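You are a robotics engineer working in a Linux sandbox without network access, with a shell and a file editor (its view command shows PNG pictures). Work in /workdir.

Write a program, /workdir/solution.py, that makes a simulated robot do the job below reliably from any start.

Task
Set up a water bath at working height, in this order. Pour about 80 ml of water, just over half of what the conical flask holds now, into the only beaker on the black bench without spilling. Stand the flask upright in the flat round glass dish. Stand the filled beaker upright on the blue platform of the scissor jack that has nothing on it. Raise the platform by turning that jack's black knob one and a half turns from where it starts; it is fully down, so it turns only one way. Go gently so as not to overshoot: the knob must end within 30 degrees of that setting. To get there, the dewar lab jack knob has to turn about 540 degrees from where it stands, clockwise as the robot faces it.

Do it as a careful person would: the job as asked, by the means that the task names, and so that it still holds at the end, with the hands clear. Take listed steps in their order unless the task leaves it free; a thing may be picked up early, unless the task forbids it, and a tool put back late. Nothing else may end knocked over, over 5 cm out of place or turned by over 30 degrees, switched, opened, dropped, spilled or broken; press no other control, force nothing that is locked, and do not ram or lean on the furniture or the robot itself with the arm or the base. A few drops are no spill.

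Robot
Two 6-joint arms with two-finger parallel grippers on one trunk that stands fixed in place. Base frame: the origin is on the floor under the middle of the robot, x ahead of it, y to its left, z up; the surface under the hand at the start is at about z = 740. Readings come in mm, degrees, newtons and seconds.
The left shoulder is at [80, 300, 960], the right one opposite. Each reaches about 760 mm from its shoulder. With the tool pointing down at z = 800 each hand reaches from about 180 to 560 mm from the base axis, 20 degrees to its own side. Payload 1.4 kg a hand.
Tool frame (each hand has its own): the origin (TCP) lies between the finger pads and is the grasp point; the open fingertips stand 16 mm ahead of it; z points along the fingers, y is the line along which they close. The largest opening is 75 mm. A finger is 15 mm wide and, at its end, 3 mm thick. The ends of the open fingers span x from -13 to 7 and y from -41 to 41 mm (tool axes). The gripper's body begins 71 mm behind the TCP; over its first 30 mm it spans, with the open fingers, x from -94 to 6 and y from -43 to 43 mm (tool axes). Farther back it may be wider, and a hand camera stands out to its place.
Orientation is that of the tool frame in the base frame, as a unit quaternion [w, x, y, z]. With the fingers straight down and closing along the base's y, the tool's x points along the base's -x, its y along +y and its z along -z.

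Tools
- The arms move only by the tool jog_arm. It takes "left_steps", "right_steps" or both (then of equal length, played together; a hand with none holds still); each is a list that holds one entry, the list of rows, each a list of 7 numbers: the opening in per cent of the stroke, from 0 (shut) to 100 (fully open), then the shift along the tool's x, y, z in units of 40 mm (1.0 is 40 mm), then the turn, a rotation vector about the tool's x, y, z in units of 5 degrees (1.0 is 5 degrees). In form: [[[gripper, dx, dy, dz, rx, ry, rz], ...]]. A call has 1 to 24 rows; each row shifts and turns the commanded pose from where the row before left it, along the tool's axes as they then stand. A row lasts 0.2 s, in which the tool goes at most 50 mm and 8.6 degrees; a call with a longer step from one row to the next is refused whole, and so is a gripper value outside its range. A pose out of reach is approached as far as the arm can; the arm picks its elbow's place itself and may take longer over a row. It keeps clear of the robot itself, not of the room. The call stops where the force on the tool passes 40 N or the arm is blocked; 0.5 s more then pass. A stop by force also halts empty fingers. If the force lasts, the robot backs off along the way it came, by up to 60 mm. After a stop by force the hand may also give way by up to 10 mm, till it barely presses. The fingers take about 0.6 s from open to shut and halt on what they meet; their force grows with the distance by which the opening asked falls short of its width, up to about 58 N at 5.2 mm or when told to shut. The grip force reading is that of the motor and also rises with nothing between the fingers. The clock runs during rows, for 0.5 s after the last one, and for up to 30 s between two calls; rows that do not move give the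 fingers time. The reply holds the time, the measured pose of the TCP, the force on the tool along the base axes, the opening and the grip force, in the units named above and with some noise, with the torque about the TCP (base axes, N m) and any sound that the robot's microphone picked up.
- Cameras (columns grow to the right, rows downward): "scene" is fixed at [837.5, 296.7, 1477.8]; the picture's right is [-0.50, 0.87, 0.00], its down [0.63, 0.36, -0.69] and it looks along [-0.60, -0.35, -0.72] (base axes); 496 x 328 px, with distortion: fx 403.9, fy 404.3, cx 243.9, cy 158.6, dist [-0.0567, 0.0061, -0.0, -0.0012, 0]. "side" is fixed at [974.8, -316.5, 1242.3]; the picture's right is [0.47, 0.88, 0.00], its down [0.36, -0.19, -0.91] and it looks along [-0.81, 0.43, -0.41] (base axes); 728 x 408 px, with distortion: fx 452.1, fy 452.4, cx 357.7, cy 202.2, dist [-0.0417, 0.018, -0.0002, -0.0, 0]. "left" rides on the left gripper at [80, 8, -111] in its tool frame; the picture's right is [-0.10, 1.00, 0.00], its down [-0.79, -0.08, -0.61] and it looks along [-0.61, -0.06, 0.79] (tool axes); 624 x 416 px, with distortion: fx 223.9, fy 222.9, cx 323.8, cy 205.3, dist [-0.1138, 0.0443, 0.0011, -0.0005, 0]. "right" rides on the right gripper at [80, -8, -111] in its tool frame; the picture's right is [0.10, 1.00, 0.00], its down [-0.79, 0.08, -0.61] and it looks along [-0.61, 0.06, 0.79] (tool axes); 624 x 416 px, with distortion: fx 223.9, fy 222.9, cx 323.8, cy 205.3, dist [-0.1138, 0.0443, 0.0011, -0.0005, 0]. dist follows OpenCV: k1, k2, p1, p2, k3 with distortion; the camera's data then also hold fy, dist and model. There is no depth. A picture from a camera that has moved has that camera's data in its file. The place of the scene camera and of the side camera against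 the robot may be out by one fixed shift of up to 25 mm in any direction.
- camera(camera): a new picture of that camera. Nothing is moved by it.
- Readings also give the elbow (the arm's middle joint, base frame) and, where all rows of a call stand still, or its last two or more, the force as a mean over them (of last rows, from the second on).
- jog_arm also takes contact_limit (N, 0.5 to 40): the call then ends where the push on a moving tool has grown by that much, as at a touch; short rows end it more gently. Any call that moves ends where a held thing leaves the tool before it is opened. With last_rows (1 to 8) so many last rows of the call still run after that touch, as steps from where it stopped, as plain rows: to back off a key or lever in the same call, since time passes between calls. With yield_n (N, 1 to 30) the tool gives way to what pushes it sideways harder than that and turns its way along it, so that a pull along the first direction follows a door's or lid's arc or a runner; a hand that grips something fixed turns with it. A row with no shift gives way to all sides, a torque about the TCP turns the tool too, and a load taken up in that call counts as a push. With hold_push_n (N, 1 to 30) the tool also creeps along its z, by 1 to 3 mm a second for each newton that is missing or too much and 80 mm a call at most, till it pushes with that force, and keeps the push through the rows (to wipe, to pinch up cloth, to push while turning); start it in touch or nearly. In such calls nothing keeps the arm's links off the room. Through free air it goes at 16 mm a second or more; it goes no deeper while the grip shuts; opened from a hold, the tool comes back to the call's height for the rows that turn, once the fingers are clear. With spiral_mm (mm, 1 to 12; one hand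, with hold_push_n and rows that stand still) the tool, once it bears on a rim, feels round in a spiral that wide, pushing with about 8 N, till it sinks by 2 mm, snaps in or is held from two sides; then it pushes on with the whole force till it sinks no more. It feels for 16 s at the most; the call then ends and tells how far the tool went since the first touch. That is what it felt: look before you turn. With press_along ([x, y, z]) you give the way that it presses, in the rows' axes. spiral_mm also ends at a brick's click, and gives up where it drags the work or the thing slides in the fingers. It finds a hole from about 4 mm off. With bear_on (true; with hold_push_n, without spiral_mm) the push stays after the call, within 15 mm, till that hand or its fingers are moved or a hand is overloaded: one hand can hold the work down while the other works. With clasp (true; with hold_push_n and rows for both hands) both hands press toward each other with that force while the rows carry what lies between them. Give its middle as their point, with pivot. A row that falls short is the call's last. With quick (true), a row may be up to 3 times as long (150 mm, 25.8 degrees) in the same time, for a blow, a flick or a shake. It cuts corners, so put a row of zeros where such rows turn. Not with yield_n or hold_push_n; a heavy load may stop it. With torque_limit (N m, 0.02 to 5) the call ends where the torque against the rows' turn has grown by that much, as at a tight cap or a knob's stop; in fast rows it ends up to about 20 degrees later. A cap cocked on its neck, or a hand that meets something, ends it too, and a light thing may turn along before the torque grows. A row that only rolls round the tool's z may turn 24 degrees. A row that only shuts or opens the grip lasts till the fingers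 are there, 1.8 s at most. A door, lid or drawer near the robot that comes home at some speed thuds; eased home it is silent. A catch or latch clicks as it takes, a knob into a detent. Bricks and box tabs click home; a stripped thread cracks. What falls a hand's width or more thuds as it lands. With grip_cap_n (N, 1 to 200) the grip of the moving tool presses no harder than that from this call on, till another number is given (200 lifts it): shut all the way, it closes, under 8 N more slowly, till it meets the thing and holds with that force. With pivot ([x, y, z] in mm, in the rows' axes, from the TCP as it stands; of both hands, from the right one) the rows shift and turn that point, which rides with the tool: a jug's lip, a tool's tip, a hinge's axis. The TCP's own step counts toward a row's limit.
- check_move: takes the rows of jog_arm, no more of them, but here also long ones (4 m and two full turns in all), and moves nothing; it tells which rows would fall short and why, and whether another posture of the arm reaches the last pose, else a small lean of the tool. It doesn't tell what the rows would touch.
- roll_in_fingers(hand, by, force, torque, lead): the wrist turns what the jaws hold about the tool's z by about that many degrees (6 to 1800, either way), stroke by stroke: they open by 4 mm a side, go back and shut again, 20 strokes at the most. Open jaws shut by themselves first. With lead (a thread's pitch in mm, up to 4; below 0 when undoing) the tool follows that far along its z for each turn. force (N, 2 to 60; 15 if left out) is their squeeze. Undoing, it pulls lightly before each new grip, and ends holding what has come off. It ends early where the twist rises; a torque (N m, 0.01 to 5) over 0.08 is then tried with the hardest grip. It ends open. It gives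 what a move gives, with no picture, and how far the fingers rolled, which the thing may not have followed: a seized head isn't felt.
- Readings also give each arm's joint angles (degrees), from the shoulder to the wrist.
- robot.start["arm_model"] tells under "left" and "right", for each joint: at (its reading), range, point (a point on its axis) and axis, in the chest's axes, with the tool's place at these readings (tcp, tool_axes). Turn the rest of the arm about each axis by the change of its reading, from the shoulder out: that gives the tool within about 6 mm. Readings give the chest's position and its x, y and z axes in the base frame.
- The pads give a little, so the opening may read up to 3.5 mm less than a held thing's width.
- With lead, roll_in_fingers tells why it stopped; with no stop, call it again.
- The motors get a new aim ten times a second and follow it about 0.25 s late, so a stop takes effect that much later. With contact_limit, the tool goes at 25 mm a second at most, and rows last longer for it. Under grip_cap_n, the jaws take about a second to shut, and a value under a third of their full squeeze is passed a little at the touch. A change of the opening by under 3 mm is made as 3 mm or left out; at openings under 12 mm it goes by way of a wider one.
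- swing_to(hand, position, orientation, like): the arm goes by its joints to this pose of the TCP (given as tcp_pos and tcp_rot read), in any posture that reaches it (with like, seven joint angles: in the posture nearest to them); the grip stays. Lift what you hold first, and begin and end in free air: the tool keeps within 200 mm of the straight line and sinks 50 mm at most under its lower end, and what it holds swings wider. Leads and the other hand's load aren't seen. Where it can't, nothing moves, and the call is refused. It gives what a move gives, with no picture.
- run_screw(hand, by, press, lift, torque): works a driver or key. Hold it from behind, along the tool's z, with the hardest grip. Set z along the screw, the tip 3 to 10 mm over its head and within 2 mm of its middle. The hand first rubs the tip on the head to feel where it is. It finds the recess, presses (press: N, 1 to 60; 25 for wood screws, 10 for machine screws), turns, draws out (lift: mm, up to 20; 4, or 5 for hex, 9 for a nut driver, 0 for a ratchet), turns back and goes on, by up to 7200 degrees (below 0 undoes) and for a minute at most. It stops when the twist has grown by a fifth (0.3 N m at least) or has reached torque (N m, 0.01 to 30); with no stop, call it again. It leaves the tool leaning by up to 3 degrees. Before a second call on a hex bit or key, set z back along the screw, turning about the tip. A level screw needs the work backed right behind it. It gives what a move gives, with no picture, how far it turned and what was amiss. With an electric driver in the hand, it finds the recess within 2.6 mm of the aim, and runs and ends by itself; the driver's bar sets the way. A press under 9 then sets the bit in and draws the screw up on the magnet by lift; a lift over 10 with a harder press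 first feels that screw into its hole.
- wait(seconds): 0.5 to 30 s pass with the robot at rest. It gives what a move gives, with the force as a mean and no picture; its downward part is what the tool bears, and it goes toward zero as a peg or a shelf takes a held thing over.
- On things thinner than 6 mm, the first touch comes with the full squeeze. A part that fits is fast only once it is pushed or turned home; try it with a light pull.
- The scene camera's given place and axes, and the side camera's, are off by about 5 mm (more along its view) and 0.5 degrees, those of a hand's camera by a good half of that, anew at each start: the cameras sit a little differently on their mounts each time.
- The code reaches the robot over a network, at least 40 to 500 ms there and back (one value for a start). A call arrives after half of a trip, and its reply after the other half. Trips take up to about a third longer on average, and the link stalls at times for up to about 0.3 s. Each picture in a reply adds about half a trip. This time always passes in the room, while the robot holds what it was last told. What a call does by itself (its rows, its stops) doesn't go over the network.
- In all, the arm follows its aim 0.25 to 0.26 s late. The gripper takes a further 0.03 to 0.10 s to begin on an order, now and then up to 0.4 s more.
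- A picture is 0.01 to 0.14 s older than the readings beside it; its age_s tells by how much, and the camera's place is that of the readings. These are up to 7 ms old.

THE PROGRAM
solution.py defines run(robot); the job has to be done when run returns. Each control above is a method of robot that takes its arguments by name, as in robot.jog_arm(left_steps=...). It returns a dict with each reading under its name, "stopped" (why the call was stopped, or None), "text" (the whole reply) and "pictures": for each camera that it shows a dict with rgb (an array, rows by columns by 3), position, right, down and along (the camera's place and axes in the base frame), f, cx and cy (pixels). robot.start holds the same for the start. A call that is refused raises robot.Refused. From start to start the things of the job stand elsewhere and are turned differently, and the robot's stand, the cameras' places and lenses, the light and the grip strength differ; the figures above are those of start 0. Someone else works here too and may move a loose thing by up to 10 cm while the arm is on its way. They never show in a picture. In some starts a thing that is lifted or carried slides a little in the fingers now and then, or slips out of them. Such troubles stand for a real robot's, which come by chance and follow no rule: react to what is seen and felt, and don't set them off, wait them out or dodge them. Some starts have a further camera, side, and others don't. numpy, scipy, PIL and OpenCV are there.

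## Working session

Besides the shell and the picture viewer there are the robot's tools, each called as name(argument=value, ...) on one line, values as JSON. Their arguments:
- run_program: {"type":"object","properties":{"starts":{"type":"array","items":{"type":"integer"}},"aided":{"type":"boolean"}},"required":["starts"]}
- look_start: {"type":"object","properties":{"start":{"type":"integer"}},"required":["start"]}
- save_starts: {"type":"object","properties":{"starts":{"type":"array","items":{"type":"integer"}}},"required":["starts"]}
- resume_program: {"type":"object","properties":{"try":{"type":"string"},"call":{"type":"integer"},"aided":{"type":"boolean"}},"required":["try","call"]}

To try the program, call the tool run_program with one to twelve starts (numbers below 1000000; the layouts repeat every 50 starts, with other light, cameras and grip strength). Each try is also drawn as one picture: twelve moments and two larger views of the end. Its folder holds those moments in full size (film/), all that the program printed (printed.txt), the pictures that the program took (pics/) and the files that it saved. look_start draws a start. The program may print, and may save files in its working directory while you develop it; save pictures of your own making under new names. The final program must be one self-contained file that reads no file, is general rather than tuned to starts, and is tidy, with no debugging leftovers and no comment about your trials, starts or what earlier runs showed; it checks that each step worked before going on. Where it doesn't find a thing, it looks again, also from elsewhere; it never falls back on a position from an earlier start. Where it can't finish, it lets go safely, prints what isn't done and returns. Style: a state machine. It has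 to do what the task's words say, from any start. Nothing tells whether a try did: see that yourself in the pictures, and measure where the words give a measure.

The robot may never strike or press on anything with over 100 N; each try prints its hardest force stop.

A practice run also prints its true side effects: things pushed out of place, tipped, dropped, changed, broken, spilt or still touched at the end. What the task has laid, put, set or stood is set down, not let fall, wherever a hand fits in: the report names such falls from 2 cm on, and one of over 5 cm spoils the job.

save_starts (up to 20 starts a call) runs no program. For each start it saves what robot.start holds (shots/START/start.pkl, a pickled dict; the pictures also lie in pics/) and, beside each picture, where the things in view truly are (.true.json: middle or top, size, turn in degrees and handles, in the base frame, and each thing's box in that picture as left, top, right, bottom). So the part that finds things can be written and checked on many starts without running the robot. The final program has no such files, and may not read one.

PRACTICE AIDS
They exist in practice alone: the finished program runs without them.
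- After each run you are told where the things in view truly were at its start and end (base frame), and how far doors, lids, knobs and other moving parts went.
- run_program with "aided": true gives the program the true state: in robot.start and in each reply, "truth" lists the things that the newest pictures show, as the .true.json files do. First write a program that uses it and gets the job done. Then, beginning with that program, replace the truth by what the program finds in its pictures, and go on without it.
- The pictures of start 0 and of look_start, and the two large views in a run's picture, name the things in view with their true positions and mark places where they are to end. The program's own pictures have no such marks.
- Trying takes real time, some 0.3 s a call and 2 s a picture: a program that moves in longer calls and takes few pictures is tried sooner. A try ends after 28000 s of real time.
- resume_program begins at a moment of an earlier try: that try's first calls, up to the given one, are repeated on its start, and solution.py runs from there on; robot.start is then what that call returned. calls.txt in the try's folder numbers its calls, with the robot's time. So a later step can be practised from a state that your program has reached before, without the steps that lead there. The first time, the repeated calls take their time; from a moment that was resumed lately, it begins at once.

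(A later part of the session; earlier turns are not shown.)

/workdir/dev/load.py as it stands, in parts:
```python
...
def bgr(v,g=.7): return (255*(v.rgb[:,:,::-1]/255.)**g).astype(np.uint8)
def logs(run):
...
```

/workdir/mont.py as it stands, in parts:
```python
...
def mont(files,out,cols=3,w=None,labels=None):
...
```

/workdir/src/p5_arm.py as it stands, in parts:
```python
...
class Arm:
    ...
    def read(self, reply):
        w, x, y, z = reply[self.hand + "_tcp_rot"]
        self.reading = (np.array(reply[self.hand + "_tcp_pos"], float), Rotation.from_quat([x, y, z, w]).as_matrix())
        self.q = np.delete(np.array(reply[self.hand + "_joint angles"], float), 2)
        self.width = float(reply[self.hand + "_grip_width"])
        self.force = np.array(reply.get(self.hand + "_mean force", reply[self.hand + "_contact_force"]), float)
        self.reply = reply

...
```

```bash
cd /workdir; cat src/p8_job.py
```

```text
# ---------------------------------------------------------------- the job

WANTED_ML, WANTED_TURN = 80.0, 540.0
GRIPS = {FLASK: (120.0, 40.0, 35.0), BEAKER: (50.0, 35.0, 69.0)}  # height, dip of the fingers, width
GLASS_KG = {FLASK: 0.11, BEAKER: 0.09}
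DISH_FLOOR = 1.5
AZIMUTHS = sorted(range(-110, 111, 10), key=abs)


def standing(place, az):
    return np.asarray(place, float), rot_z(az)


def nominal_grasp(thing):
    """The thing's pose in the tool's axes; its own x is where the fingers head."""
    height, dip, _ = GRIPS[thing]
    return invert((height * UP, tool_axes(0, dip)))


def backed_off(pose, distance):
    return moved(pose, -distance * pose[1][:, 2])


def pouring(beaker, way, tilt):
    """The flask's pose, tipped toward the azimuth way[0] and spun by way[1], with its lip over the beaker."""
    az, spin = way
    tip = turn(tilt * heading(az + 90))
    above_rim = np.interp(tilt, (0, 30, 45, 60, 75), (165, 130, 78, 44, 26))
    lip = beaker + (BEAKER.height + above_rim) * UP - 9 * heading(az)
    return lip - tip @ (145 * UP + 16 * heading(az)), tip @ rot_z(az + spin)


def leaning(edge, az, tilt):
    """The flask's pose, leaning toward `az` on the lowest point of its foot."""
    R = rot_z(az) @ rot_y(tilt)
    return edge - 41.5 * R[:, 0], R


def into_dish(dish, az):
    """The flask's way into a dish that is barely wider: one edge first, which then draws the dish into line."""
    return [leaning(dish + ahead * heading(az) + height * UP, az, tilt) for ahead, height, tilt in (
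        (25, 32, 26), (25, 7, 26), (48, 6.5, 26), (51, 5, 16), (54, 4, 8), (56, 3, 0))]


def at_knob(jack, angle, side, height, radius=28.0):
    """Tool pose with the fingers on the knob's two faces, `angle` degrees from straight above toward the jack's left."""
    outward = jack.R @ rot_x(-angle)[:, 2]
    closing = side * jack.R[:, 0]
    return jack.to_base([KNOB_X, 0, height]) + radius * outward, np.c_[np.cross(outward, closing), closing, -outward]


class Job(Rig):
    """A state machine: each state does one step, checks it, and returns the state that follows."""

    ATTEMPTS = 8

    def __init__(self, robot):
        super().__init__(robot)
        self.pourer, self.helper = "right", "left"
        self.in_flask, self.in_beaker, self.gauge = 145.0, 0.0, None
        self.turned = 0.0
        self.open_steps = ["pour", "flask", "beaker", "knob"]

    def run(self):
        state, troubles = self.prepare, 0
        while state is not None:
            try:
                state = state()
            except (Trouble, self.robot.Refused) as trouble:
                print("Trouble:", trouble)
                troubles += 1
                state = self.recover if troubles < self.ATTEMPTS else None
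        self.withdraw()

    # ---- states

    def prepare(self):
        self.find_jack()
        self.survey([FLASK, BEAKER, DISH])
        self.pourer = "left" if self.jack.to_own(self.places[FLASK])[1] > 0 else "right"
        self.helper = OTHER[self.pourer]
        return self.next_step

    def next_step(self):
        if not self.open_steps:
            return None
        return {"pour": self.arrange, "flask": self.stand_flask, "beaker": self.stand_beaker,
                "knob": self.turn_knob}[self.open_steps[0]]

    def recover(self):
        raise SystemExit

    def withdraw(self):
        for hand in SIDE:
            self.park(hand)

    def arrange(self):
        """Sees that the beaker stands where the flask can be tipped over it."""
        place = self.locate(BEAKER, self.helper)
        if self.plan_pour(place)[1] >= 9:
            return self.pour
        spots = [self.jack.to_base([x, y * SIDE[self.helper], BENCH]) for x in (-185, -165, -145) for y in (110, 140, 170, 200)]
        room = self.room(self.helper, [BEAKER], PARKED)
        spots = [spot for spot in spots if room.gaps(balls_at(BEAKER.balls(), standing(spot, 0)), False).min() > 20]
        merits = [min(self.plan_pour(spot)[1], self.plan_grip(self.helper, BEAKER, spot)[1], 22)
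                  - np.linalg.norm(spot - place) / 100 for spot in spots]
        if not spots or max(merits) < 0:
            raise Trouble("there is no place to pour")
        self.take(self.helper, BEAKER)
        self.stand(self.helper, spots[int(np.argmax(merits))])
        return self.arrange

    def pour(self):
        arm, watcher = self.arms[self.pourer], self.arms[self.helper]
        if arm.thing is None:
            self.take(self.pourer, FLASK)
        beaker = self.places[BEAKER]
        way, margin = self.plan_pour(beaker, arm.grasp)
        if margin < 3:
            return self.arrange
        self.go(self.helper, self.plan_watch(beaker, way))

        def tool(tilt):
            return compose(pouring(beaker, way, tilt), invert(arm.grasp))

        self.carry(self.pourer, tool(0))
        self.check_grip(self.pourer)
        seen = self.spot(BEAKER, watcher.look())
        if seen is None or np.linalg.norm(seen - beaker) > 8:
            return self.arrange
        self.places[BEAKER] = beaker = seen
        tilt = 70.0
        arm.lead(smooth([tool(t) for t in np.linspace(0, tilt, 15)], 12, 2.5))
        arm.settle(tolerance=3, tries=2)
        view = watcher.look()
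        self.gauge = self.gauge or LevelGauge(view, BEAKER.refine([view], beaker)[0])
        while self.in_beaker < WANTED_ML - 3.5 and tilt < 100:
            tilt += 2.0 if self.in_beaker == 0 else np.clip((WANTED_ML - self.in_beaker) / 16, 0.4, 2.0)
            arm.move(tool(tilt), 2, 0.5)
            self.robot.wait(seconds=2.5 if self.in_beaker < 50 else 4)
            self.read_level(beaker)
            arm.mass = self.mass_of(FLASK)
        arm.lead(smooth([tool(t) for t in np.linspace(tilt, 0, 19)], 12, 2.5))
        self.read_level(beaker)
        self.open_steps.remove("pour")
        return self.next_step

    def stand_flask(self):
        hand, arm = self.pourer, self.arms[self.pourer]
        self.park(self.helper)
        if arm.thing is None:
            self.take(hand, FLASK)
        dish = self.places[DISH]
        bearing = azimuth(dish - arm_root(hand))

        def poses_of(az):
            poses = [compose(pose, invert(arm.grasp)) for pose in into_dish(dish, az)]
            return poses + [backed_off(poses[-1], 50)]

        az, margin = self.best(hand, [bearing + a for a in AZIMUTHS], poses_of, self.room(hand, [DISH], PARKED))
        if margin < 0:
            raise Trouble("the dish is out of reach")
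        for _ in range(3):
            self.carry(hand, self.plan_dish_view(dish, az))
            seen = self.spot(DISH, self.check_grip(hand))
            if seen is None:
                raise Trouble("the dish was not seen")
            self.places[DISH], known, dish = seen, dish, seen
            if np.linalg.norm(seen - known) < 7:
                break
            return self.stand_flask
        poses = poses_of(az)[:-1]
        self.carry(hand, poses[0])
        arm.settle()
        arm.move(poses[1], 5)
        arm.lead(smooth(poses[1:], 2.5, 1.5))
        self.let_go(hand)
        self.open_steps.remove("flask")
        self.park(hand)
        return self.next_step

    def stand_beaker(self):
        hand = self.helper
        self.locate(BEAKER, hand)
        self.take(hand, BEAKER)
        toward = unit(at_height(arm_root(hand) - self.jack.origin, 0))
        for offset in (0, 15, 30):
            place = at_height(self.jack.origin + offset * toward, PLATE_TOP)
            if self.plan_grip(hand, BEAKER, place)[1] > 15:
                break
        self.stand(hand, place)
        self.open_steps.remove("beaker")
        return self.next_step

    def turn_knob(self):
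        for hand in SIDE:
            self.park(hand)
        hand, side, first, last = self.plan_strokes()
        arm = self.arms[hand]
        watch = self.viewpoint(OTHER[hand], self.knob_centre(), self.jack.yaw, 30, 230, 30, self.sweep_room(hand, side, first, last))
        arm.grip(34)
        self.go(hand, backed_off(at_knob(self.jack, first, side, KNOB_Z), 45))
        if watch is not None:
            self.go(OTHER[hand], watch)
        while self.turned < WANTED_TURN - 5:
            if watch is not None:
                self.arms[OTHER[hand]].look()
            left = WANTED_TURN - self.turned
            stroke = left / np.ceil(left / (first - last))
            middle = (first + last) / 2
            self.turned += self.stroke(hand, side, middle + stroke / 2, middle - stroke / 2)
        if watch is not None:
            self.arms[OTHER[hand]].look()
        arm.move(backed_off(arm.aim, 25))
        self.open_steps.remove("knob")
        return self.next_step

    # ---- handling the glassware

    def mass_of(self, thing):
        return GLASS_KG[thing] + (self.in_flask - self.in_beaker if thing is FLASK else self.in_beaker) / 1000

    def plan_grip(self, hand, thing, place, grasp=None):
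        """From which azimuth the hand can take the thing at a place, or leave it there: (azimuth, margin)."""
        bearing = azimuth(place - arm_root(hand))

        def poses_of(az):
            pose = compose(standing(place, az), invert(grasp or nominal_grasp(thing)))
            return pose, backed_off(pose, 75), moved(pose, 30 * UP)

        return self.best(hand, [bearing + a for a in AZIMUTHS], poses_of, self.room(hand, [thing], PARKED), plenty=20)

    def take(self, hand, thing):
        """Closes in on a thing, looking as it goes, grips it and lifts it clear."""
        arm, grasp = self.arms[hand], nominal_grasp(thing)
        arm.grip(75)
        for _ in range(5):
            known = self.places[thing]
            az, margin = self.plan_grip(hand, thing, known)
            if margin < 2:
                raise Trouble("the %s cannot be gripped where it stands" % thing.name)
            self.go(hand, backed_off(compose(standing(known, az), invert(grasp)), 75))
            place = self.spot(thing, arm.look())
            if place is None:
                self.locate(thing, hand)
                continue
            self.places[thing] = place
            if np.linalg.norm(place - known) > 7:
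                continue
            pose = compose(standing(place, az), invert(grasp))
            arm.move(backed_off(pose, 45), 10)
            arm.settle(tolerance=1.5, tries=3)
            view = arm.look()
            nearer, match = thing.refine([view], place)
            if match > 0.7 * thing.threshold and np.linalg.norm(nearer - place) < 4:
                break
            arm.move(backed_off(pose, 75), 10)
        else:
            raise Trouble("the %s does not stay in place" % thing.name)
        self.places[thing] = place = (place + nearer) / 2
        arm.move(compose(standing(place, az), invert(grasp)), 7)
        arm.settle(tolerance=2, tries=2)
        arm.grip(0, rows=2)
        if abs(arm.width - GRIPS[thing][2]) > 5:
            raise Trouble("the fingers missed the %s" % thing.name)
        held = compose(invert(arm.pose), standing(place, az))
        arm.thing, arm.grasp = thing, (held[0] * [1, 0, 1], rot_y(turn_of(held[1] @ grasp[1].T)[1]) @ grasp[1])
        del self.places[thing]
        arm.look()
        arm.target = arm.joints(arm.pose)
        arm.bear(self.mass_of(thing))
        arm.move(moved(compose(standing(place, az), invert(arm.grasp)), 28 * UP), 8)
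        self.check_grip(hand)

    def check_grip(self, hand):
        """Makes sure that the thing is still held, and notes how it lies in the fingers. Returns the picture."""
        arm = self.arms[hand]
        view = arm.look()
        if arm.width < GRIPS[arm.thing][2] - 7:
            raise Trouble("the %s has slipped out" % arm.thing.name)
        return view

    def stand(self, hand, place):
        """Sets the held thing down upright at a place."""
        arm = self.arms[hand]
        az, margin = self.plan_grip(hand, arm.thing, place, arm.grasp)
        if margin < 2:
            raise Trouble("the %s cannot be set down there" % arm.thing.name)
        self.carry(hand, compose(standing(place + 25 * UP, az), invert(arm.grasp)))
        self.check_grip(hand)
        arm.move(compose(standing(place + 10 * UP, az), invert(arm.grasp)), 6)
        arm.settle(tolerance=2.5, tries=2)
        arm.move(compose(standing(place + UP, az), invert(arm.grasp)), 3)
        self.let_go(hand)

    def let_go(self, hand):
        """Hands the weight over to the support, opens the fingers and draws them away."""
        arm = self.arms[hand]
        arm.bear(0.0)
        self.places[arm.thing] = at_height(arm.load_pose[0], PLATE_TOP if arm.load_pose[0][2] > BENCH + 35 else BENCH)
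        arm.thing = None
        arm.grip(75, rows=2)
        arm.move(backed_off(arm.aim, 75), 8)

    def plan_pour(self, beaker, grasp=None):
        """The way of tipping the flask over a beaker that leaves the most room: (way, margin)."""
        hand, grasp = self.pourer, grasp or nominal_grasp(FLASK)
        room = self.room(hand, [FLASK, BEAKER], PARKED)
        room.posts.append((beaker, 27, BENCH + 85))
        bearing, side = azimuth(beaker - arm_root(hand)), -SIDE[hand]
        ways = [(bearing + side * a, side * (spin - 90)) for a in range(130, 29, -10) for spin in (20, 35, 5, 50)]
        return self.best(hand, ways, lambda way: (compose(pouring(beaker, way, t), invert(grasp)) for t in (
            96, 0, 60, 80, 45, 70, 25)), room, 35, balls_at(FLASK.balls(), grasp), plenty=22)

    def plan_watch(self, beaker, way):
        """A pose from which the helper's camera sees the water rise, clear of the pouring arm."""
        arm, hand = self.arms[self.pourer], self.helper
        room = self.room(hand)
        poses = [pouring(beaker, way, t) for t in (0, 25, 45, 60, 80, 96)]
        swept = np.vstack([np.vstack([arm_balls(arm.hand, arm.joints(compose(pose, invert(arm.grasp))), 35),
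                                      balls_at(FLASK.balls(), pose)]) for pose in poses])
        room.other_arm = np.vstack([room.other_arm, swept])
        sight = Room(self.jack, other_arm=swept[len(swept) * 2 // 3:])
        point, best = beaker + 25 * UP, (None, -np.inf)
        for swing, elevation, distance, roll in itertools.product(range(-90, 91, 15), (28, 36), (240, 280, 320), (0, -40, 40)):
            az = azimuth(beaker - arm_root(hand)) + swing
            pose = look_pose(hand, point, az, elevation, distance, 25, roll)
            behind = np.array([[*(beaker + d * heading(az + a) + 2 * UP), 0] for d in (60, 105) for a in (-15, 15)])
            merit = min(sight.gaps(behind, False).min(), 0) / 2 - distance / 20 - abs(roll) / 20 - elevation / 4
            if merit > best[1] and self.margin(hand, [pose], room, enough=8) > 8:
                eye = pose[0] + pose[1] @ CAMERA_PLACE[hand]
                line = np.array([[*(point + (eye - point) * t), 15] for t in np.linspace(0.2, 0.9, 8)])
                if sight.gaps(line, False).min() > 0:
                    best = (pose, merit)
        if best[0] is None:
            raise Trouble("the beaker cannot be watched")
        return best[0]

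    def read_level(self, beaker):
        readings = []
        for _ in range(1 if self.in_beaker < 45 else 3):
            view = self.arms[self.helper].look()
            readings.append(self.gauge.millilitres(view, BEAKER.refine([view], beaker)[0]))
        self.in_beaker = float(np.median(readings))

    def plan_dish_view(self, dish, az):
        """A tool pose near the dish from which the camera sees it past the held flask."""
        hand, arm = self.pourer, self.arms[self.pourer]
        rim = dish + np.array([50 * heading(a) for a in range(0, 360, 30)])

        def poses_of(option):
            swing, ahead, aside, height = option
            pose = compose(leaning(dish + rot_z(az + swing) @ [ahead, aside, height], az + swing, 26), invert(arm.grasp))
            eye = pose[0] + pose[1] @ CAMERA_PLACE[hand]
            seen = (rim - eye) @ pose[1] @ CAMERA_AXES[hand]
            seen = seen[:, :2] / seen[:, 2:]
            clear = (seen[:, 1] > -0.9).all() and (seen[:, 1] < -0.1).all() and (abs(seen[:, 0]) < 1.2).all()
            return [pose] if clear and not Room.robot_hides(eye, dish) else [moved(pose, 1e4 * UP)]

        options = [(swing, ahead, aside, height) for height in (35, 65, 100) for swing in (0, -20, 20, -45, 45)
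                   for ahead in (30, 0, -30, -60) for aside in (-115, 115)]
        option, margin = self.best(hand, options, poses_of, self.room(hand, other=PARKED), arm.width, arm.load_balls, 15)
        if margin < 3:
            raise Trouble("the dish cannot be seen with the flask in hand")
        return poses_of(option)[0]

    # ---- turning the knob

    def knob_centre(self):
        return self.jack.to_base([KNOB_X, 0, KNOB_Z + KNOB_RISE * self.turned])

    def plan_strokes(self):
        """The hand, the way round it is held, and the first and last angle of its longest free stroke."""
        best = (None, 1, 0, 0)
        for hand, side in itertools.product(SIDE, (1, -1)):
            room, free = self.room(hand, other=PARKED), []
            for angle in range(-50, 56, 5):
                pose = at_knob(self.jack, angle, side, KNOB_Z)
                q, clear = (self.calibration.joints_for(hand, p) for p in (pose, backed_off(pose, 45)))
                if min(joint_margin(q), joint_margin(clear)) > 5 and room.gaps(arm_balls(hand, q, 20)[FAR_FROM_TIPS]).min() > 8:
                    free.append(angle)
                    if free[-1] - free[0] > best[2] - best[3]:
                        best = (hand, side, free[-1], free[0])
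                else:
                    free = []
        if best[2] - best[3] < 20:
            raise Trouble("the knob is out of reach")
        return best

    def sweep_room(self, hand, side, first, last):
        room = self.room(OTHER[hand])
        room.other_arm = np.vstack([arm_balls(hand, self.arms[hand].joints(at_knob(self.jack, a, side, KNOB_Z, r)), 34)
                                    for a in np.linspace(first, last, 6) for r in (28, 70)])
        return room

    def stroke(self, hand, side, first, last):
        """Pinches the knob's faces, swings the hand round its axis and lets go. Returns the degrees turned."""
        arm = self.arms[hand]

        def pose(angle, radius=28.0, turned=0.0):
            return at_knob(self.jack, angle, side, KNOB_Z + KNOB_RISE * (self.turned + turned), radius)

        def angle_now():
            outward = -arm.pose[1][:, 2] @ self.jack.R
            return np.arctan2(outward[1], outward[2]) / DEG

        arm.lead(smooth([arm.aim] + [pose(a, 55) for a in np.linspace(angle_now(), first, 6)], 15, 6))
        arm.move(pose(first), 7)
        arm.settle(tolerance=2.5, tries=2)
        arm.grip(0, rows=2)
        if not 10 < arm.width < 24:
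            raise Trouble("the fingers missed the knob")
        before = angle_now()
        arm.lead(smooth([pose(a, turned=first - a) for a in np.linspace(first, last, 13)], 10, 4))
        turned = before - angle_now()
        arm.grip(34, rows=2)
        arm.move(pose(last, 55, turned), 9)
        return turned


def run(robot):
    Job(robot).run()
```

```bash
cd /workdir; cat dev/devlib.py dev/log.py dev/load.py; cat mont.py; ls runs | tail -20
```

```text
import pickle,time
LOG=[];QLOG=[];TAG=['']
np.set_printoptions(precision=2,suppress=True,linewidth=170)
_look=Arm.look
def look(self,*a,**k):
    v=_look(self,*a,**k);LOG.append(dict(tag=TAG[0],v=v,truth=self.reply.get('truth'),t=self.reply['time_s'],pose=self.pose,width=self.width));return v
Arm.look=look
_send=Arm._send
def send(self,commands,**k):
    r=_send(self,commands,**k)
    QLOG.append(dict(tag=TAG[0],hand=self.hand,cmd=inverse(self.hand,self.command),q=self.q,target=self.target,dir=self.direction,sag=self.sag,n=len(commands),force=self.force,t=self.reply['time_s'],width=self.width,truth=self.reply.get('truth'),pose=self.pose,stopped=r));return r
Arm._send=send
def dump(rig):
    out=[]
    for l in LOG:
        v=l['v'];rig.calibration.place(v);c=copy.copy(v);c.layers={};c.free=np.packbits(c.free);c.rgb=cv2.imencode('.png',c.rgb)[1];out.append({**l,'v':c.__dict__})
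    j=rig.jack
    pickle.dump(dict(views=out,q=QLOG,jack=(*j.origin[:2],j.yaw),errors=rig.calibration.errors),open('log.pkl','wb'))
NAMES=(('flask','conical flask'),('beaker','lab beaker'),('dish','petri dish'))
def truth(r,name): return next((t for t in r.get('truth',[]) if t['name']==name),None)
def true_jack(robot):
    J=truth(robot.start,'dewar lab jack top');return Jack(J['top'][0],J['top'][1],J['yaw']+90)
def true_places(rig,r):
    tj=true_jack(rig.robot);o={}
    for k,n in NAMES:
        t=truth(r,n)
        if t: o[k]=at_height(rig.jack.to_base(tj.to_own(np.array(t['centre'])+(2*heading(t['yaw']) if k=='beaker' else 0))),BENCH)
    return o
def tell(rig,tag,h='right'):
    a=rig.arms[h];r=a.reply;o=[]
    for t in r.get('truth',[]):
        if t['name'] in('conical flask','lab beaker','petri dish'): o.append((t['name'][:7],t['centre'],t['tilt']))
        if t['name']=='dewar lab jack knob': o.append(('knob',t['now']))
    print(tag,'t',r['time_s'],'err',a.pose[0]-a.aim[0],'dq',a.q-a.target,'w',a.width,'F',a.force,o)
import traceback,functools
DEPTH=[]
def traced(cls,name,show=True,keep=False):
    f=getattr(cls,name)
    @functools.wraps(f)
    def g(self,*a,**k):
        old=TAG[0];TAG[0]=(old+'/' if old else '')+name
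        try:
            r=f(self,*a,**k)
            if show: print('  '*TAG[0].count('/'),QLOG[-1]['t'] if QLOG else 0,name,[getattr(x,'name',x) for x in a if not isinstance(x,(tuple,Room))],'->',getattr(r,'__name__',r if not isinstance(r,View) else 'view'),note(self,name))
            return r
        except Exception as e:
            print('  '*TAG[0].count('/'),QLOG[-1]['t'] if QLOG else 0,name,'!!',repr(e));raise
        finally: TAG[0]=old
    setattr(cls,name,g)
def note(job,name):
    if not isinstance(job,Job): return ''
    if name=='read_level':
        a=job.arms[job.pourer];return 'ml %.1f tilt %.1f'%(job.in_beaker,np.arccos(a.load_pose[1][2,2])/DEG)
    if name=='stroke': return 'sum %.1f truth %s'%(job.turned,[t['now'] for t in QLOG[-1]['truth'] or [] if t['name']=='dewar lab jack knob'])
    if name in('survey',): return {k.name:v.round(1).tolist() for k,v in job.places.items()}
    return ''
for n in 'prepare survey locate spot arrange pour stand_flask stand_beaker turn_knob take stand let_go read_level stroke plan_strokes check_grip carry recover'.split(): traced(Job,n)
for n in 'find_jack plan_pour plan_watch'.split(): traced(Job,n,False)
def run(robot):
    job=Job(robot)
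    try: job.run()
    except SystemExit: print('gave up')
    finally: dump(job)
import sys,pickle,json,glob,os,time
sys.path.insert(0,'/workdir')
from mont import mont
for f in sorted(glob.glob('/workdir/src/p*.py')): exec(compile(open(f).read(),f,'exec'))
np.set_printoptions(precision=2,suppress=True,linewidth=170)
def start_truth(s):
    T={}
    for f in glob.glob(f'/workdir/shots/{s%50}/pics/*.true.json'):
        for t in json.load(open(f))['things']: T.setdefault(t['name'],t)
    return T
def bgr(v,g=.7): return (255*(v.rgb[:,:,::-1]/255.)**g).astype(np.uint8)
def logs(run):
    if isinstance(run,int): run=os.path.basename(glob.glob(f'/workdir/runs/{run:03d}_*')[0])
    D=pickle.load(open(f'/workdir/runs/{run}/log.pkl','rb'))
    L=D if isinstance(D,list) else D['views']
    for l in L:
        v=View.__new__(View);v.__dict__.update(l['v']);l['v']=v
        if v.rgb.ndim<3: v.rgb=cv2.imdecode(v.rgb,1);v.free=np.unpackbits(v.free).reshape(v.rgb.shape[:2])>0
    if isinstance(D,list): return L
    D['jack']=Jack(*D['jack']);D['start']=int(run.split('start')[1]);return D
def tru(s,jack):
    T=start_truth(s);J=T['dewar lab jack top'];tj=Jack(J['top'][0],J['top'][1],J['yaw']+90)
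    return {k:at_height(jack.to_base(tj.to_own(np.array(T[n]['centre'])+(2*heading(T[n]['yaw']) if k=='beaker' else 0))),BENCH) for k,n in (('flask','conical flask'),('beaker','lab beaker'),('dish','petri dish'))}
def rect(v,o,ex,ey,xr,yr,sc,g=.7):
    X,Y=np.meshgrid(np.arange(*xr,1/sc),np.arange(yr[1],yr[0],-1/sc));uv=v.project(o+X[...,None]*ex+Y[...,None]*ey).astype(np.float32)
    im=cv2.remap(bgr(v,g),uv[...,0],uv[...,1],cv2.INTER_CUBIC)
    for x in range(int(np.ceil(xr[0]/10))*10,int(xr[1]),10): cv2.line(im,(int((x-xr[0])*sc),0),(int((x-xr[0])*sc),12),(0,255,0));cv2.putText(im,str(x),(int((x-xr[0])*sc)-8,24),0,.35,(0,255,0))
    for y in range(int(np.ceil(yr[0]/10))*10,int(yr[1]),10): cv2.line(im,(0,int((yr[1]-y)*sc)),(12,int((yr[1]-y)*sc)),(0,255,0));cv2.putText(im,str(y),(14,int((yr[1]-y)*sc)+4),0,.35,(0,255,0))
    return im
GL={'flask':FLASK,'beaker':BEAKER,'dish':DISH}
def tru_at(D,l):
    T=start_truth(D['start']);J=T['dewar lab jack top'];tj=Jack(J['top'][0],J['top'][1],J['yaw']+90);o=tru(D['start'],D['jack'])
    for r in D['q']:
        if r['t']>l['t']: break
        for t in r['truth'] or []:
            for k,n in (('flask','conical flask'),('beaker','lab beaker'),('dish','petri dish')):
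                if t['name']==n: o[k]=D['jack'].to_base(tj.to_own(np.array(t['centre'])+(2*heading(t['yaw']) if k=='beaker' else 0)))-UP*{'flask':72.4,'beaker':47.4,'dish':7}[k]
    return o
def draw(v,g,p,axes=np.eye(3),im=None,col=(0,255,0),sc=1):
    im=cv2.resize(bgr(v),None,fx=sc,fy=sc,interpolation=cv2.INTER_CUBIC) if im is None else im
    P,_=g.outline(((v.p-p)@axes)[None])
    for u in v.project(P[0]@axes.T+p): cv2.circle(im,tuple(((u+.5)*sc).astype(int).tolist()),1 if sc>1 else 0,col,-1)
    return im
import sys,cv2,numpy as np
def mont(files,out,cols=3,w=None,labels=None):
    ims=[cv2.imread(f) if isinstance(f,str) else f for f in files]
    if w: ims=[cv2.resize(i,(w,int(i.shape[0]*w/i.shape[1])),interpolation=cv2.INTER_AREA if w<i.shape[1] else cv2.INTER_CUBIC) for i in ims]
    H=max(i.shape[0] for i in ims);W=max(i.shape[1] for i in ims)
    rows=(len(ims)+cols-1)//cols
    M=np.zeros((rows*H,cols*W,3),np.uint8)
    for k,i in enumerate(ims):
        r,c=divmod(k,cols); M[r*H:r*H+i.shape[0],c*W:c*W+i.shape[1]]=i
        if labels: cv2.putText(M,str(labels[k]),(c*W+4,r*H+16),0,0.55,(0,255,255),2)
    cv2.imwrite(out,M)
004_start0
005_start0
005_start6
006_start2
007_start2
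008_start0
008_start15
008_start20
008_start27
008_start4
008_start9
009_start9
010_start0
010_start15
010_start20
010_start27
010_start33
010_start4
010_start47
010_start9
```

run_program(starts=[2], aided=true)

```text
start 2: the program ran to its end; ended at 353 s after 186 calls; force stops 0; side effects: beaker a tipped; spilled 96 ml or g; something was spilt; picture: runs/011_start2/film.png
truly, at the start (base frame, mm): conical flask middle [608.0, -241.0, 812.0], turned 26.0 degrees; lab beaker middle [411.0, 176.0, 787.0], turned 62.0 degrees; petri dish middle [446.0, -226.0, 747.0], turned -30.0 degrees; dewar lab jack top top [580.0, 0.0, 796.0], turned -90.0 degrees; dewar lab jack knob middle [483.0, 0.0, 768.0], turned to -0.0 degrees (shut 0.0, open 5040.0); wiping cloth middle [457.0, 478.0, 741.0], its own corners [[334.0, 604.0, 741.0], [330.0, 365.0, 741.0], [571.0, 358.0, 741.0], [576.0, 597.0, 741.0]], 100% lying open; lid middle [640.0, 360.0, 829.0], turned -90.0 degrees; silica sand jar middle [640.0, 360.0, 786.0], turned -90.0 degrees; soapy water tray middle [628.0, -400.0, 761.0], turned -90.0 degrees; lid middle [640.0, 440.0, 829.0], turned -90.0 degrees; lab thermometer middle [360.0, -550.0, 745.0], turned -90.0 degrees; silica gel jar middle [640.0, 440.0, 786.0], turned -90.0 degrees; marker pen middle [430.0, -600.0, 749.0], turned -90.0 degrees; dewar lab jack thrust collar middle [490.0, 0.0, 768.0], slid to -0.0 (shut -2.0, open 70.0); front organiser lid middle [747.0, 277.0, 896.0], turned to -0.0 degrees (shut 0.0, open 100.0); dewar lab jack lower inner arm middle [536.0, 0.0, 764.0], turned to -0.0 degrees (shut -2.0, open 62.0)
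truly, at the end (base frame, mm): conical flask middle [467.0, -226.0, 824.0], turned 29.0 degrees; lab beaker middle [427.0, 113.0, 773.0], turned 36.0 degrees; petri dish middle [468.0, -226.0, 747.0], turned -27.0 degrees; dewar lab jack top top [580.0, 0.0, 796.0], turned -90.0 degrees; dewar lab jack knob middle [483.0, 0.0, 768.0], turned to -0.0 degrees (shut 0.0, open 5040.0); lid middle [640.0, 360.0, 829.0], turned -90.0 degrees; lid middle [640.0, 440.0, 829.0], turned -90.0 degrees; wiping cloth middle [457.0, 478.0, 741.0], its own corners [[334.0, 604.0, 741.0], [330.0, 365.0, 741.0], [571.0, 358.0, 741.0], [576.0, 597.0, 741.0]], 100% lying open; silica sand jar middle [640.0, 360.0, 786.0], turned -90.0 degrees; soapy water tray middle [628.0, -400.0, 761.0], turned -90.0 degrees; front organiser lid middle [747.0, 277.0, 896.0], turned to -0.0 degrees (shut 0.0, open 100.0); lab thermometer middle [360.0, -550.0, 745.0], turned -90.0 degrees; silica gel jar middle [640.0, 440.0, 786.0], turned -90.0 degrees; marker pen middle [430.0, -600.0, 749.0], turned -90.0 degrees; slit foam collar middle [815.0, -386.0, 907.0]; foam pad middle [812.0, -384.0, 882.0]
truly, parts that move: dewar lab jack knob turns from 0 (shut) to 5040 (open) degrees: -0 at the start, -0 to -0 on the way, -0 at the end; dewar lab jack thrust collar slides from -2 (shut) to 70 (open) mm: -0 at the start, -0 to -0 on the way, -0 at the end; front organiser lid turns from 0 (shut) to 100 (open) degrees: -0 at the start, -0 to -0 on the way, -0 at the end; dewar lab jack lower inner arm turns from -2 (shut) to 62 (open) degrees: -0 at the start, -0 to -0 on the way, -0 at the end; dewar lab jack upper inner arm turns from -2 (shut) to 62 (open) degrees: -0 at the start, -0 to -0 on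 the way, -0 at the end; dewar lab jack platform slides from 0 (shut) to 126 (open) mm: -0 at the start, -0 to -0 on the way, -0 at the end; dewar lab jack upper outer arm turns from -2 (shut) to 62 (open) degrees: -0 at the start, -0 to -0 on the way, -0 at the end; dewar lab jack lower outer arm turns from -2 (shut) to 62 (open) degrees: -0 at the start, -0 to -0 on the way, -0 at the end
   69.2 survey [[<<run_path>.Glass object at 0x7f4bafbe8ad0>, <<run_path>.Glass object at 0x7f4bafbbdf90>, <<run_path>.Glass object at 0x7f4bafbbe0d0>]] -> None {'flask': [600.5, -254.1, 740.0], 'beaker': [413.3, 168.6, 740.0], 'dish': [440.0, -236.1, 740.0]}
 69.2 prepare [] -> next_step 
     75.4 spot ['beaker', 'left'] -> [413.31 168.09 740.  ] 
   75.4 locate ['beaker', 'left'] -> [413.31 168.09 740.  ] 
 75.4 arrange [] -> pour 
     81.5 spot ['flask', 'right'] -> [ 604.3  -254.82  740.  ] 
     104.9 check_grip ['right'] -> view 
   104.9 take ['right', 'flask'] -> None 
   118.5 carry ['right'] -> None 
   119.8 check_grip ['right'] -> view 
   121.7 spot ['beaker', 'left'] -> [414.31 167.09 740.  ] 
   141.9 read_level [array([414.31, 167.09, 740.  ])] -> None ml 0.0 tilt 72.3
   149.7 read_level [array([414.31, 167.09, 740.  ])] -> None ml 0.0 tilt 74.0
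   157.3 read_level [array([414.31, 167.09, 740.  ])] -> None ml 0.0 tilt 75.6
   165.1 read_level [array([414.31, 167.09, 740.  ])] -> None ml 0.0 tilt 77.9
   172.9 read_level [array([414.31, 167.09, 740.  ])] -> None ml 0.0 tilt 80.1
   180.7 read_level [array([414.31, 167.09, 740.  ])] -> None ml 0.0 tilt 81.8
   188.5 read_level [array([414.31, 167.09, 740.  ])] -> None ml 33.1 tilt 83.5
   196.3 read_level [array([414.31, 167.09, 740.  ])] -> None ml 43.5 tilt 85.4
   204.0 read_level [array([414.31, 167.09, 740.  ])] -> None ml 31.4 tilt 87.4
   211.8 read_level [array([414.31, 167.09, 740.  ])] -> None ml 0.0 tilt 89.4
   219.4 read_level [array([414.31, 167.09, 740.  ])] -> None ml 130.6 tilt 92.1
   235.0 read_level [array([414.31, 167.09, 740.  ])] -> None ml 138.5 tilt 1.5
 235.0 pour [] -> next_step 
   250.4 carry ['right'] -> None 
   251.7 check_grip ['right'] -> view 
   251.7 spot ['dish', 'right'] -> [ 440.55 -238.82  740.  ] 
   256.3 carry ['right'] -> None 
   281.5 let_go ['right'] -> None 
 284.0 stand_flask [] -> next_step 
     288.0 spot ['beaker', 'left'] -> None 
     292.1 spot ['beaker', 'left'] -> [422.56 114.84 740.  ] 
     296.7 spot ['beaker', 'left'] -> None 
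     352.5 survey !! Trouble('not found: the beaker')
   352.5 locate !! Trouble('not found: the beaker')
 352.5 stand_beaker !! Trouble('not found: the beaker')
Trouble: not found: the beaker
gave up
```

View /workdir/runs/011_start2/film.png

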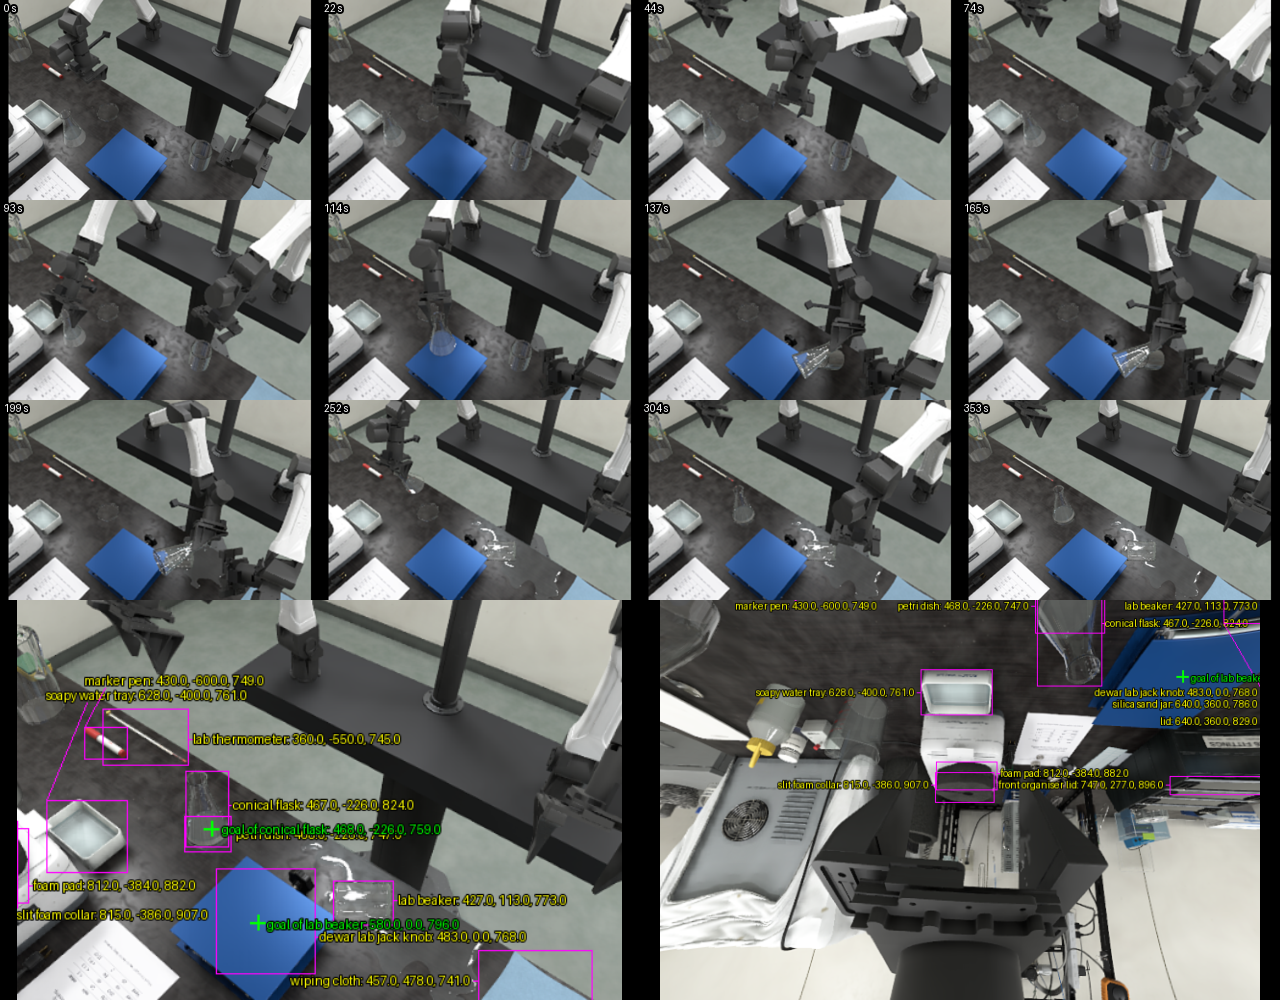

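```bash
cd /workdir; cat > dev/q.py <<'E'
exec(open('/workdir/dev/load.py').read())
def show(D,t0=0,t1=1e9,hand=None,names=('conical flask','lab beaker','petri dish')):
    for r in D['q']:
        if t0<=r['t']<=t1 and (hand is None or r['hand']==hand):
            o=[(t['name'][:3],t['centre'],t['tilt']) for t in r['truth'] or [] if t['name'] in names]
            print('%.1f'%r['t'],r['hand'][0],'/'.join(r['tag'].split('/')[-2:]),'n',r['n'],'p',r['pose'][0].round(1),'w',r['width'],'F',r['force'],r['stopped'] or '',*o)
if __name__=='__main__':
    D=logs(sys.argv[1] if '_' in sys.argv[1] else int(sys.argv[1]));show(D,float(sys.argv[2]),float(sys.argv[3]),sys.argv[4] if len(sys.argv)>4 else None)
E
python3 dev/q.py 11 76 285 right | cut -c1-230
```

```text
77.3 r pour/take n 1 p [ 409.8 -357.  1079.4] w 75.0 F [ 0.33  0.7  -2.08]  ('con', [608.0, -241.0, 812.0], 0) ('lab', [411.0, 176.0, 787.0], 0) ('pet', [446.0, -226.0, 747.0], 0)
80.2 r pour/take n 10 p [ 541.9 -257.7  907.1] w 75.0 F [ 1.4 -0.9  2.3]  ('con', [608.0, -241.0, 812.0], 0) ('lab', [411.0, 176.0, 787.0], 0) ('pet', [446.0, -226.0, 747.0], 0)
81.5 r pour/take n 2 p [ 541.8 -257.7  906.9] w 75.0 F [ 0.32 -0.43  1.91]  ('con', [608.0, -241.0, 812.0], 0) ('lab', [411.0, 176.0, 787.0], 0) ('pet', [446.0, -226.0, 747.0], 0)
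84.5 r pour/take n 7 p [ 568.6 -255.8  887.5] w 75.0 F [-3.7 -1.2  0.8]  ('con', [608.0, -241.0, 812.0], 0) ('lab', [411.0, 176.0, 787.0], 0) ('pet', [446.0, -226.0, 747.0], 0)
85.8 r pour/take n 2 p [ 572.2 -258.7  891. ] w 75.0 F [3.2 0.6 0.4]  ('con', [608.0, -241.0, 812.0], 0) ('lab', [411.0, 176.0, 787.0], 0) ('pet', [446.0, -226.0, 747.0], 0)
87.1 r pour/take n 2 p [ 568.1 -259.4  885.6] w 75.0 F [ 5.  -0.5 -0.6]  ('con', [608.0, -241.0, 812.0], 0) ('lab', [411.0, 176.0, 787.0], 0) ('pet', [446.0, -226.0, 747.0], 0)
88.4 r pour/take n 2 p [ 571.1 -258.6  889.9] w 75.0 F [-1.2 -0.3 -1.3]  ('con', [608.0, -241.0, 812.0], 0) ('lab', [411.0, 176.0, 787.0], 0) ('pet', [446.0, -226.0, 747.0], 0)
89.7 r pour/take n 2 p [ 571.2 -258.6  890. ] w 75.0 F [-1.11 -0.17 -1.98]  ('con', [608.0, -241.0, 812.0], 0) ('lab', [411.0, 176.0, 787.0], 0) ('pet', [446.0, -226.0, 747.0], 0)
93.2 r pour/take n 10 p [ 606.  -256.1  861.7] w 75.0 F [-3.8 -0.7  0.5]  ('con', [608.0, -241.0, 812.0], 0) ('lab', [411.0, 176.0, 787.0], 0) ('pet', [446.0, -226.0, 747.0], 0)
94.5 r pour/take n 2 p [ 605.3 -254.9  861. ] w 75.0 F [-7.9 -1.5  0.5]  ('con', [608.0, -241.0, 812.0], 0) ('lab', [411.0, 176.0, 787.0], 0) ('pet', [446.0, -226.0, 747.0], 0)
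95.8 r pour/take n 2 p [ 605.2 -256.   859.9] w 75.0 F [-0.3  0.8  1.5]  ('con', [608.0, -241.0, 812.0], 0) ('lab', [411.0, 176.0, 787.0], 0) ('pet', [446.0, -226.0, 747.0], 0)
97.5 r pour/take n 2 p [ 604.9 -256.9  858.8] w 34.5 F [-0.76  0.06  1.9 ]  ('con', [608.0, -241.0, 813.0], 0) ('lab', [411.0, 176.0, 787.0], 0) ('pet', [446.0, -226.0, 747.0], 0)
98.8 r pour/take n 2 p [ 604.9 -256.9  858.8] w 34.5 F [-1.04  0.04  2.03]  ('con', [608.0, -241.0, 813.0], 0) ('lab', [411.0, 176.0, 787.0], 0) ('pet', [446.0, -226.0, 747.0], 0)
101.3 r pour/take n 5 p [ 606.1 -256.2  860.6] w 34.5 F [-2.9 -0.5 -1.4]  ('con', [609.0, -241.0, 813.0], 1) ('lab', [411.0, 176.0, 787.0], 0) ('pet', [446.0, -226.0, 747.0], 0)
103.6 r pour/take n 7 p [ 604.7 -254.9  880.3] w 34.5 F [ 0.6 -0.1 -5.2]  ('con', [607.0, -242.0, 831.0], 1) ('lab', [411.0, 176.0, 787.0], 0) ('pet', [446.0, -226.0, 747.0], 0)
104.9 r take/check_grip n 2 p [ 604.8 -254.7  880.5] w 34.5 F [ 0.63 -0.2  -5.38]  ('con', [607.0, -242.0, 831.0], 1) ('lab', [411.0, 176.0, 787.0], 0) ('pet', [446.0, -226.0, 747.0], 0)
118.5 r pour/carry n 42 p [437.5 156.6 974.7] w 34.5 F [-6.6 -8.1 -5.6]  ('con', [436.0, 163.0, 927.0], 0) ('lab', [411.0, 176.0, 787.0], 0) ('pet', [446.0, -226.0, 747.0], 0)
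119.8 r pour/check_grip n 2 p [437.4 156.6 974.9] w 34.5 F [-5.74 -5.77 -4.95]  ('con', [436.0, 163.0, 927.0], 0) ('lab', [411.0, 176.0, 787.0], 0) ('pet', [446.0, -226.0, 747.0], 0)
130.4 r pour n 31 p [451.4 149.2 877.5] w 34.5 F [ 0.5 -1.1 -0.3]  ('con', [488.0, 136.0, 860.0], 70) ('lab', [446.0, 151.0, 795.0], 47) ('pet', [446.0, -226.0, 747.0], 0)
131.7 r pour n 2 p [449.4 149.6 877.7] w 34.5 F [1.3 1.1 0. ]  ('con', [486.0, 137.0, 861.0], 71) ('lab', [445.0, 151.0, 795.0], 46) ('pet', [446.0, -226.0, 747.0], 0)
133.0 r pour n 2 p [451.1 148.6 877.3] w 34.5 F [ 2.   2.2 -0.4]  ('con', [486.0, 137.0, 861.0], 71) ('lab', [445.0, 152.0, 795.0], 46) ('pet', [446.0, -226.0, 747.0], 0)
137.2 r pour n 7 p [450.6 149.3 876.6] w 34.5 F [ 0.7 -0.3  0.6]  ('con', [488.0, 137.0, 862.0], 72) ('lab', [446.0, 151.0, 795.0], 47) ('pet', [446.0, -226.0, 747.0], 0)
145.0 r pour n 8 p [449.8 147.7 875.9] w 34.5 F [-1.  -3.9  0.8]  ('con', [487.0, 134.0, 862.0], 74) ('lab', [446.0, 150.0, 795.0], 48) ('pet', [446.0, -226.0, 747.0], 0)
152.6 r pour n 7 p [450.9 148.8 875. ] w 34.5 F [ 1.  -0.1  1.5]  ('con', [489.0, 135.0, 863.0], 76) ('lab', [446.0, 151.0, 795.0], 49) ('pet', [446.0, -226.0, 747.0], 0)
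160.4 r pour n 8 p [449.5 149.6 874.5] w 34.5 F [0.2 0.4 2.2]  ('con', [488.0, 136.0, 864.0], 78) ('lab', [446.0, 151.0, 795.0], 49) ('pet', [446.0, -226.0, 747.0], 0)
168.3 r pour n 8 p [447.7 148.9 874.1] w 34.5 F [-2.2 -6.3  1.6]  ('con', [486.0, 135.0, 865.0], 80) ('lab', [445.0, 151.0, 795.0], 49) ('pet', [446.0, -226.0, 747.0], 0)
176.1 r pour n 8 p [446.8 148.4 873.9] w 34.5 F [-0.5 -2.1  0.9]  ('con', [485.0, 134.0, 866.0], 82) ('lab', [445.0, 150.0, 794.0], 49) ('pet', [446.0, -226.0, 747.0], 0)
183.8 r pour n 8 p [446.4 149.4 873.5] w 34.5 F [ 1.2 -0.2  0.3]  ('con', [485.0, 136.0, 867.0], 83) ('lab', [445.0, 151.0, 794.0], 49) ('pet', [446.0, -226.0, 747.0], 0)
191.7 r pour n 8 p [444.8 148.7 869.1] w 34.5 F [-0.3 -1.9 -0.3]  ('con', [484.0, 135.0, 864.0], 85) ('lab', [456.0, 121.0, 775.0], 88) ('pet', [446.0, -226.0, 747.0], 0)
199.3 r pour n 7 p [443.6 150.2 869.5] w 34.5 F [-0.4  0.7 -1.2]  ('con', [483.0, 137.0, 866.0], 87) ('lab', [454.0, 120.0, 775.0], 88) ('pet', [446.0, -226.0, 747.0], 0)
207.1 r pour n 8 p [443.7 150.1 871.5] w 34.5 F [-0.8 -1.2  0.4]  ('con', [483.0, 137.0, 870.0], 89) ('lab', [454.0, 120.0, 775.0], 88) ('pet', [446.0, -226.0, 747.0], 0)
214.7 r pour n 7 p [443.6 150.4 873.5] w 34.5 F [-0.2 -2.8 -0.3]  ('con', [482.0, 137.0, 874.0], 92) ('lab', [454.0, 120.0, 775.0], 88) ('pet', [446.0, -226.0, 747.0], 0)
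229.9 r pour n 40 p [432.4 154.2 967.4] w 34.5 F [2.  1.5 0. ]  ('con', [428.0, 162.0, 919.0], 2) ('lab', [427.0, 113.0, 773.0], 89) ('pet', [446.0, -226.0, 747.0], 0)
250.4 r stand_flask/carry n 47 p [ 438.1 -350.5  893.4] w 34.5 F [0.4 0.3 1.8]  ('con', [424.0, -341.0, 850.0], 27) ('lab', [427.0, 113.0, 773.0], 89) ('pet', [446.0, -226.0, 747.0], 0)
251.7 r stand_flask/check_grip n 2 p [ 437.9 -350.2  893.1] w 34.5 F [-0.22 -0.31  0.4 ]  ('con', [424.0, -341.0, 850.0], 27) ('lab', [427.0, 113.0, 773.0], 89) ('pet', [446.0, -226.0, 747.0], 0)
256.3 r stand_flask/carry n 13 p [ 474.2 -232.2  890.1] w 34.5 F [-6.  -0.7 -1.8]  ('con', [459.0, -225.0, 848.0], 27) ('lab', [427.0, 113.0, 773.0], 89) ('pet', [446.0, -226.0, 747.0], 0)
257.6 r stand_flask n 2 p [ 477.5 -232.   894.9] w 34.5 F [ 2.3 -1.  -2.9]  ('con', [462.0, -225.0, 852.0], 26) ('lab', [427.0, 113.0, 773.0], 89) ('pet', [446.0, -226.0, 747.0], 0)
258.8 r stand_flask n 2 p [ 480.4 -231.8  898.8] w 34.5 F [ 1.2  0.4 -3.4]  ('con', [465.0, -225.0, 855.0], 26) ('lab', [427.0, 113.0, 773.0], 89) ('pet', [446.0, -226.0, 747.0], 0)
260.1 r stand_flask n 2 p [ 479.  -232.3  896. ] w 34.5 F [ 2.5  0.4 -2.5]  ('con', [463.0, -223.0, 853.0], 25) ('lab', [427.0, 113.0, 773.0], 89) ('pet', [446.0, -226.0, 747.0], 0)
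261.4 r stand_flask n 2 p [ 478.8 -231.5  897.7] w 34.5 F [-6.5 -1.4 -3.2]  ('con', [463.0, -224.0, 855.0], 26) ('lab', [427.0, 113.0, 773.0], 89) ('pet', [446.0, -226.0, 747.0], 0)
262.7 r stand_flask n 2 p [ 480.3 -233.1  898.4] w 34.5 F [-4.2 -0.4 -1.2]  ('con', [465.0, -224.0, 856.0], 25) ('lab', [427.0, 113.0, 773.0], 89) ('pet', [446.0, -226.0, 747.0], 0)
265.2 r stand_flask n 8 p [ 479.8 -233.7  874.2] w 34.5 F [-0.6  0.5  0.4]  ('con', [464.0, -225.0, 832.0], 26) ('lab', [427.0, 113.0, 773.0], 89) ('pet', [446.0, -226.0, 747.0], 0)
273.6 r stand_flask n 33 p [ 462.3 -238.4  871.2] w 34.5 F [2.2 0.4 0.2]  ('con', [466.0, -227.0, 824.0], 2) ('lab', [427.0, 113.0, 773.0], 89) ('pet', [467.0, -226.0, 747.0], 0)
275.5 r stand_flask/let_go n 5 p [ 461.9 -237.4  870.3] w 34.5 F [-0.4  0.3  3.7]  ('con', [467.0, -226.0, 824.0], 2) ('lab', [427.0, 113.0, 773.0], 89) ('pet', [467.0, -226.0, 747.0], 0)
278.0 r stand_flask/let_go n 2 p [ 462.4 -237.7  870.9] w 74.3 F [-0.2  -0.06  0.12]  ('con', [467.0, -226.0, 824.0], 2) ('lab', [427.0, 113.0, 773.0], 89) ('pet', [468.0, -226.0, 747.0], 0)
281.5 r stand_flask/let_go n 13 p [ 397.7 -246.8  908.6] w 74.3 F [4.6 1.3 0.6]  ('con', [467.0, -226.0, 824.0], 2) ('lab', [427.0, 113.0, 773.0], 89) ('pet', [468.0, -226.0, 747.0], 0)
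284.0 r stand_flask n 8 p [ 408.5 -356.1 1076.9] w 74.3 F [-0.9  0.2 -4.8]  ('con', [467.0, -226.0, 824.0], 2) ('lab', [427.0, 113.0, 773.0], 89) ('pet', [468.0, -226.0, 747.0], 0)
```

```bash
cd /workdir; cat > dev/s.py <<'E'
exec(open('/workdir/dev/load.py').read())
D=logs(sys.argv[1] if '_' in sys.argv[1] else int(sys.argv[1]))
if len(sys.argv)==2:
    for i,l in enumerate(D['views']): print(i,l['t'],l['v'].name,l['tag'],l['width'])
else:
    idx=[int(a) for a in sys.argv[2].split(',')]
    mont([bgr(D['views'][i]['v'])[::-1,::-1].copy() for i in idx],'/workdir/v/s.png',int(sys.argv[3]) if len(sys.argv)>3 else 2,labels=['%d %.0f'%(i,D['views'][i]['t']) for i in idx])
E
python3 dev/s.py 11 | sed -n 11,40p; python3 dev/s.py 11 15,16,17,18 
```

```text
10 75.4 left arrange/locate 75.0
11 81.5 right pour/take 75.0
12 89.7 right pour/take 75.0
13 98.8 right pour/take 34.5
14 104.9 right pour/take/check_grip 34.5
15 119.8 right pour/check_grip 34.5
16 121.7 left pour 75.0
17 134.3 left pour 75.0
18 141.9 left pour/read_level 75.0
19 149.7 left pour/read_level 75.0
20 157.3 left pour/read_level 75.0
21 165.1 left pour/read_level 75.0
22 172.9 left pour/read_level 75.0
23 180.7 left pour/read_level 75.0
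24 188.5 left pour/read_level 75.0
25 196.3 left pour/read_level 75.0
26 204.0 left pour/read_level 75.0
27 211.8 left pour/read_level 75.0
28 219.4 left pour/read_level 75.0
29 231.2 left pour/read_level 75.0
30 233.1 left pour/read_level 75.0
31 235.0 left pour/read_level 75.0
32 251.7 right stand_flask/check_grip 34.5
33 288.0 left stand_beaker/locate 75.0
34 292.1 left stand_beaker/locate 75.0
35 296.7 left stand_beaker/locate 75.0
36 300.9 left stand_beaker/locate/survey 75.0
37 305.6 left stand_beaker/locate/survey 75.0
38 312.4 right stand_beaker/locate/survey 74.3
39 316.9 right stand_beaker/locate/survey 74.3
```

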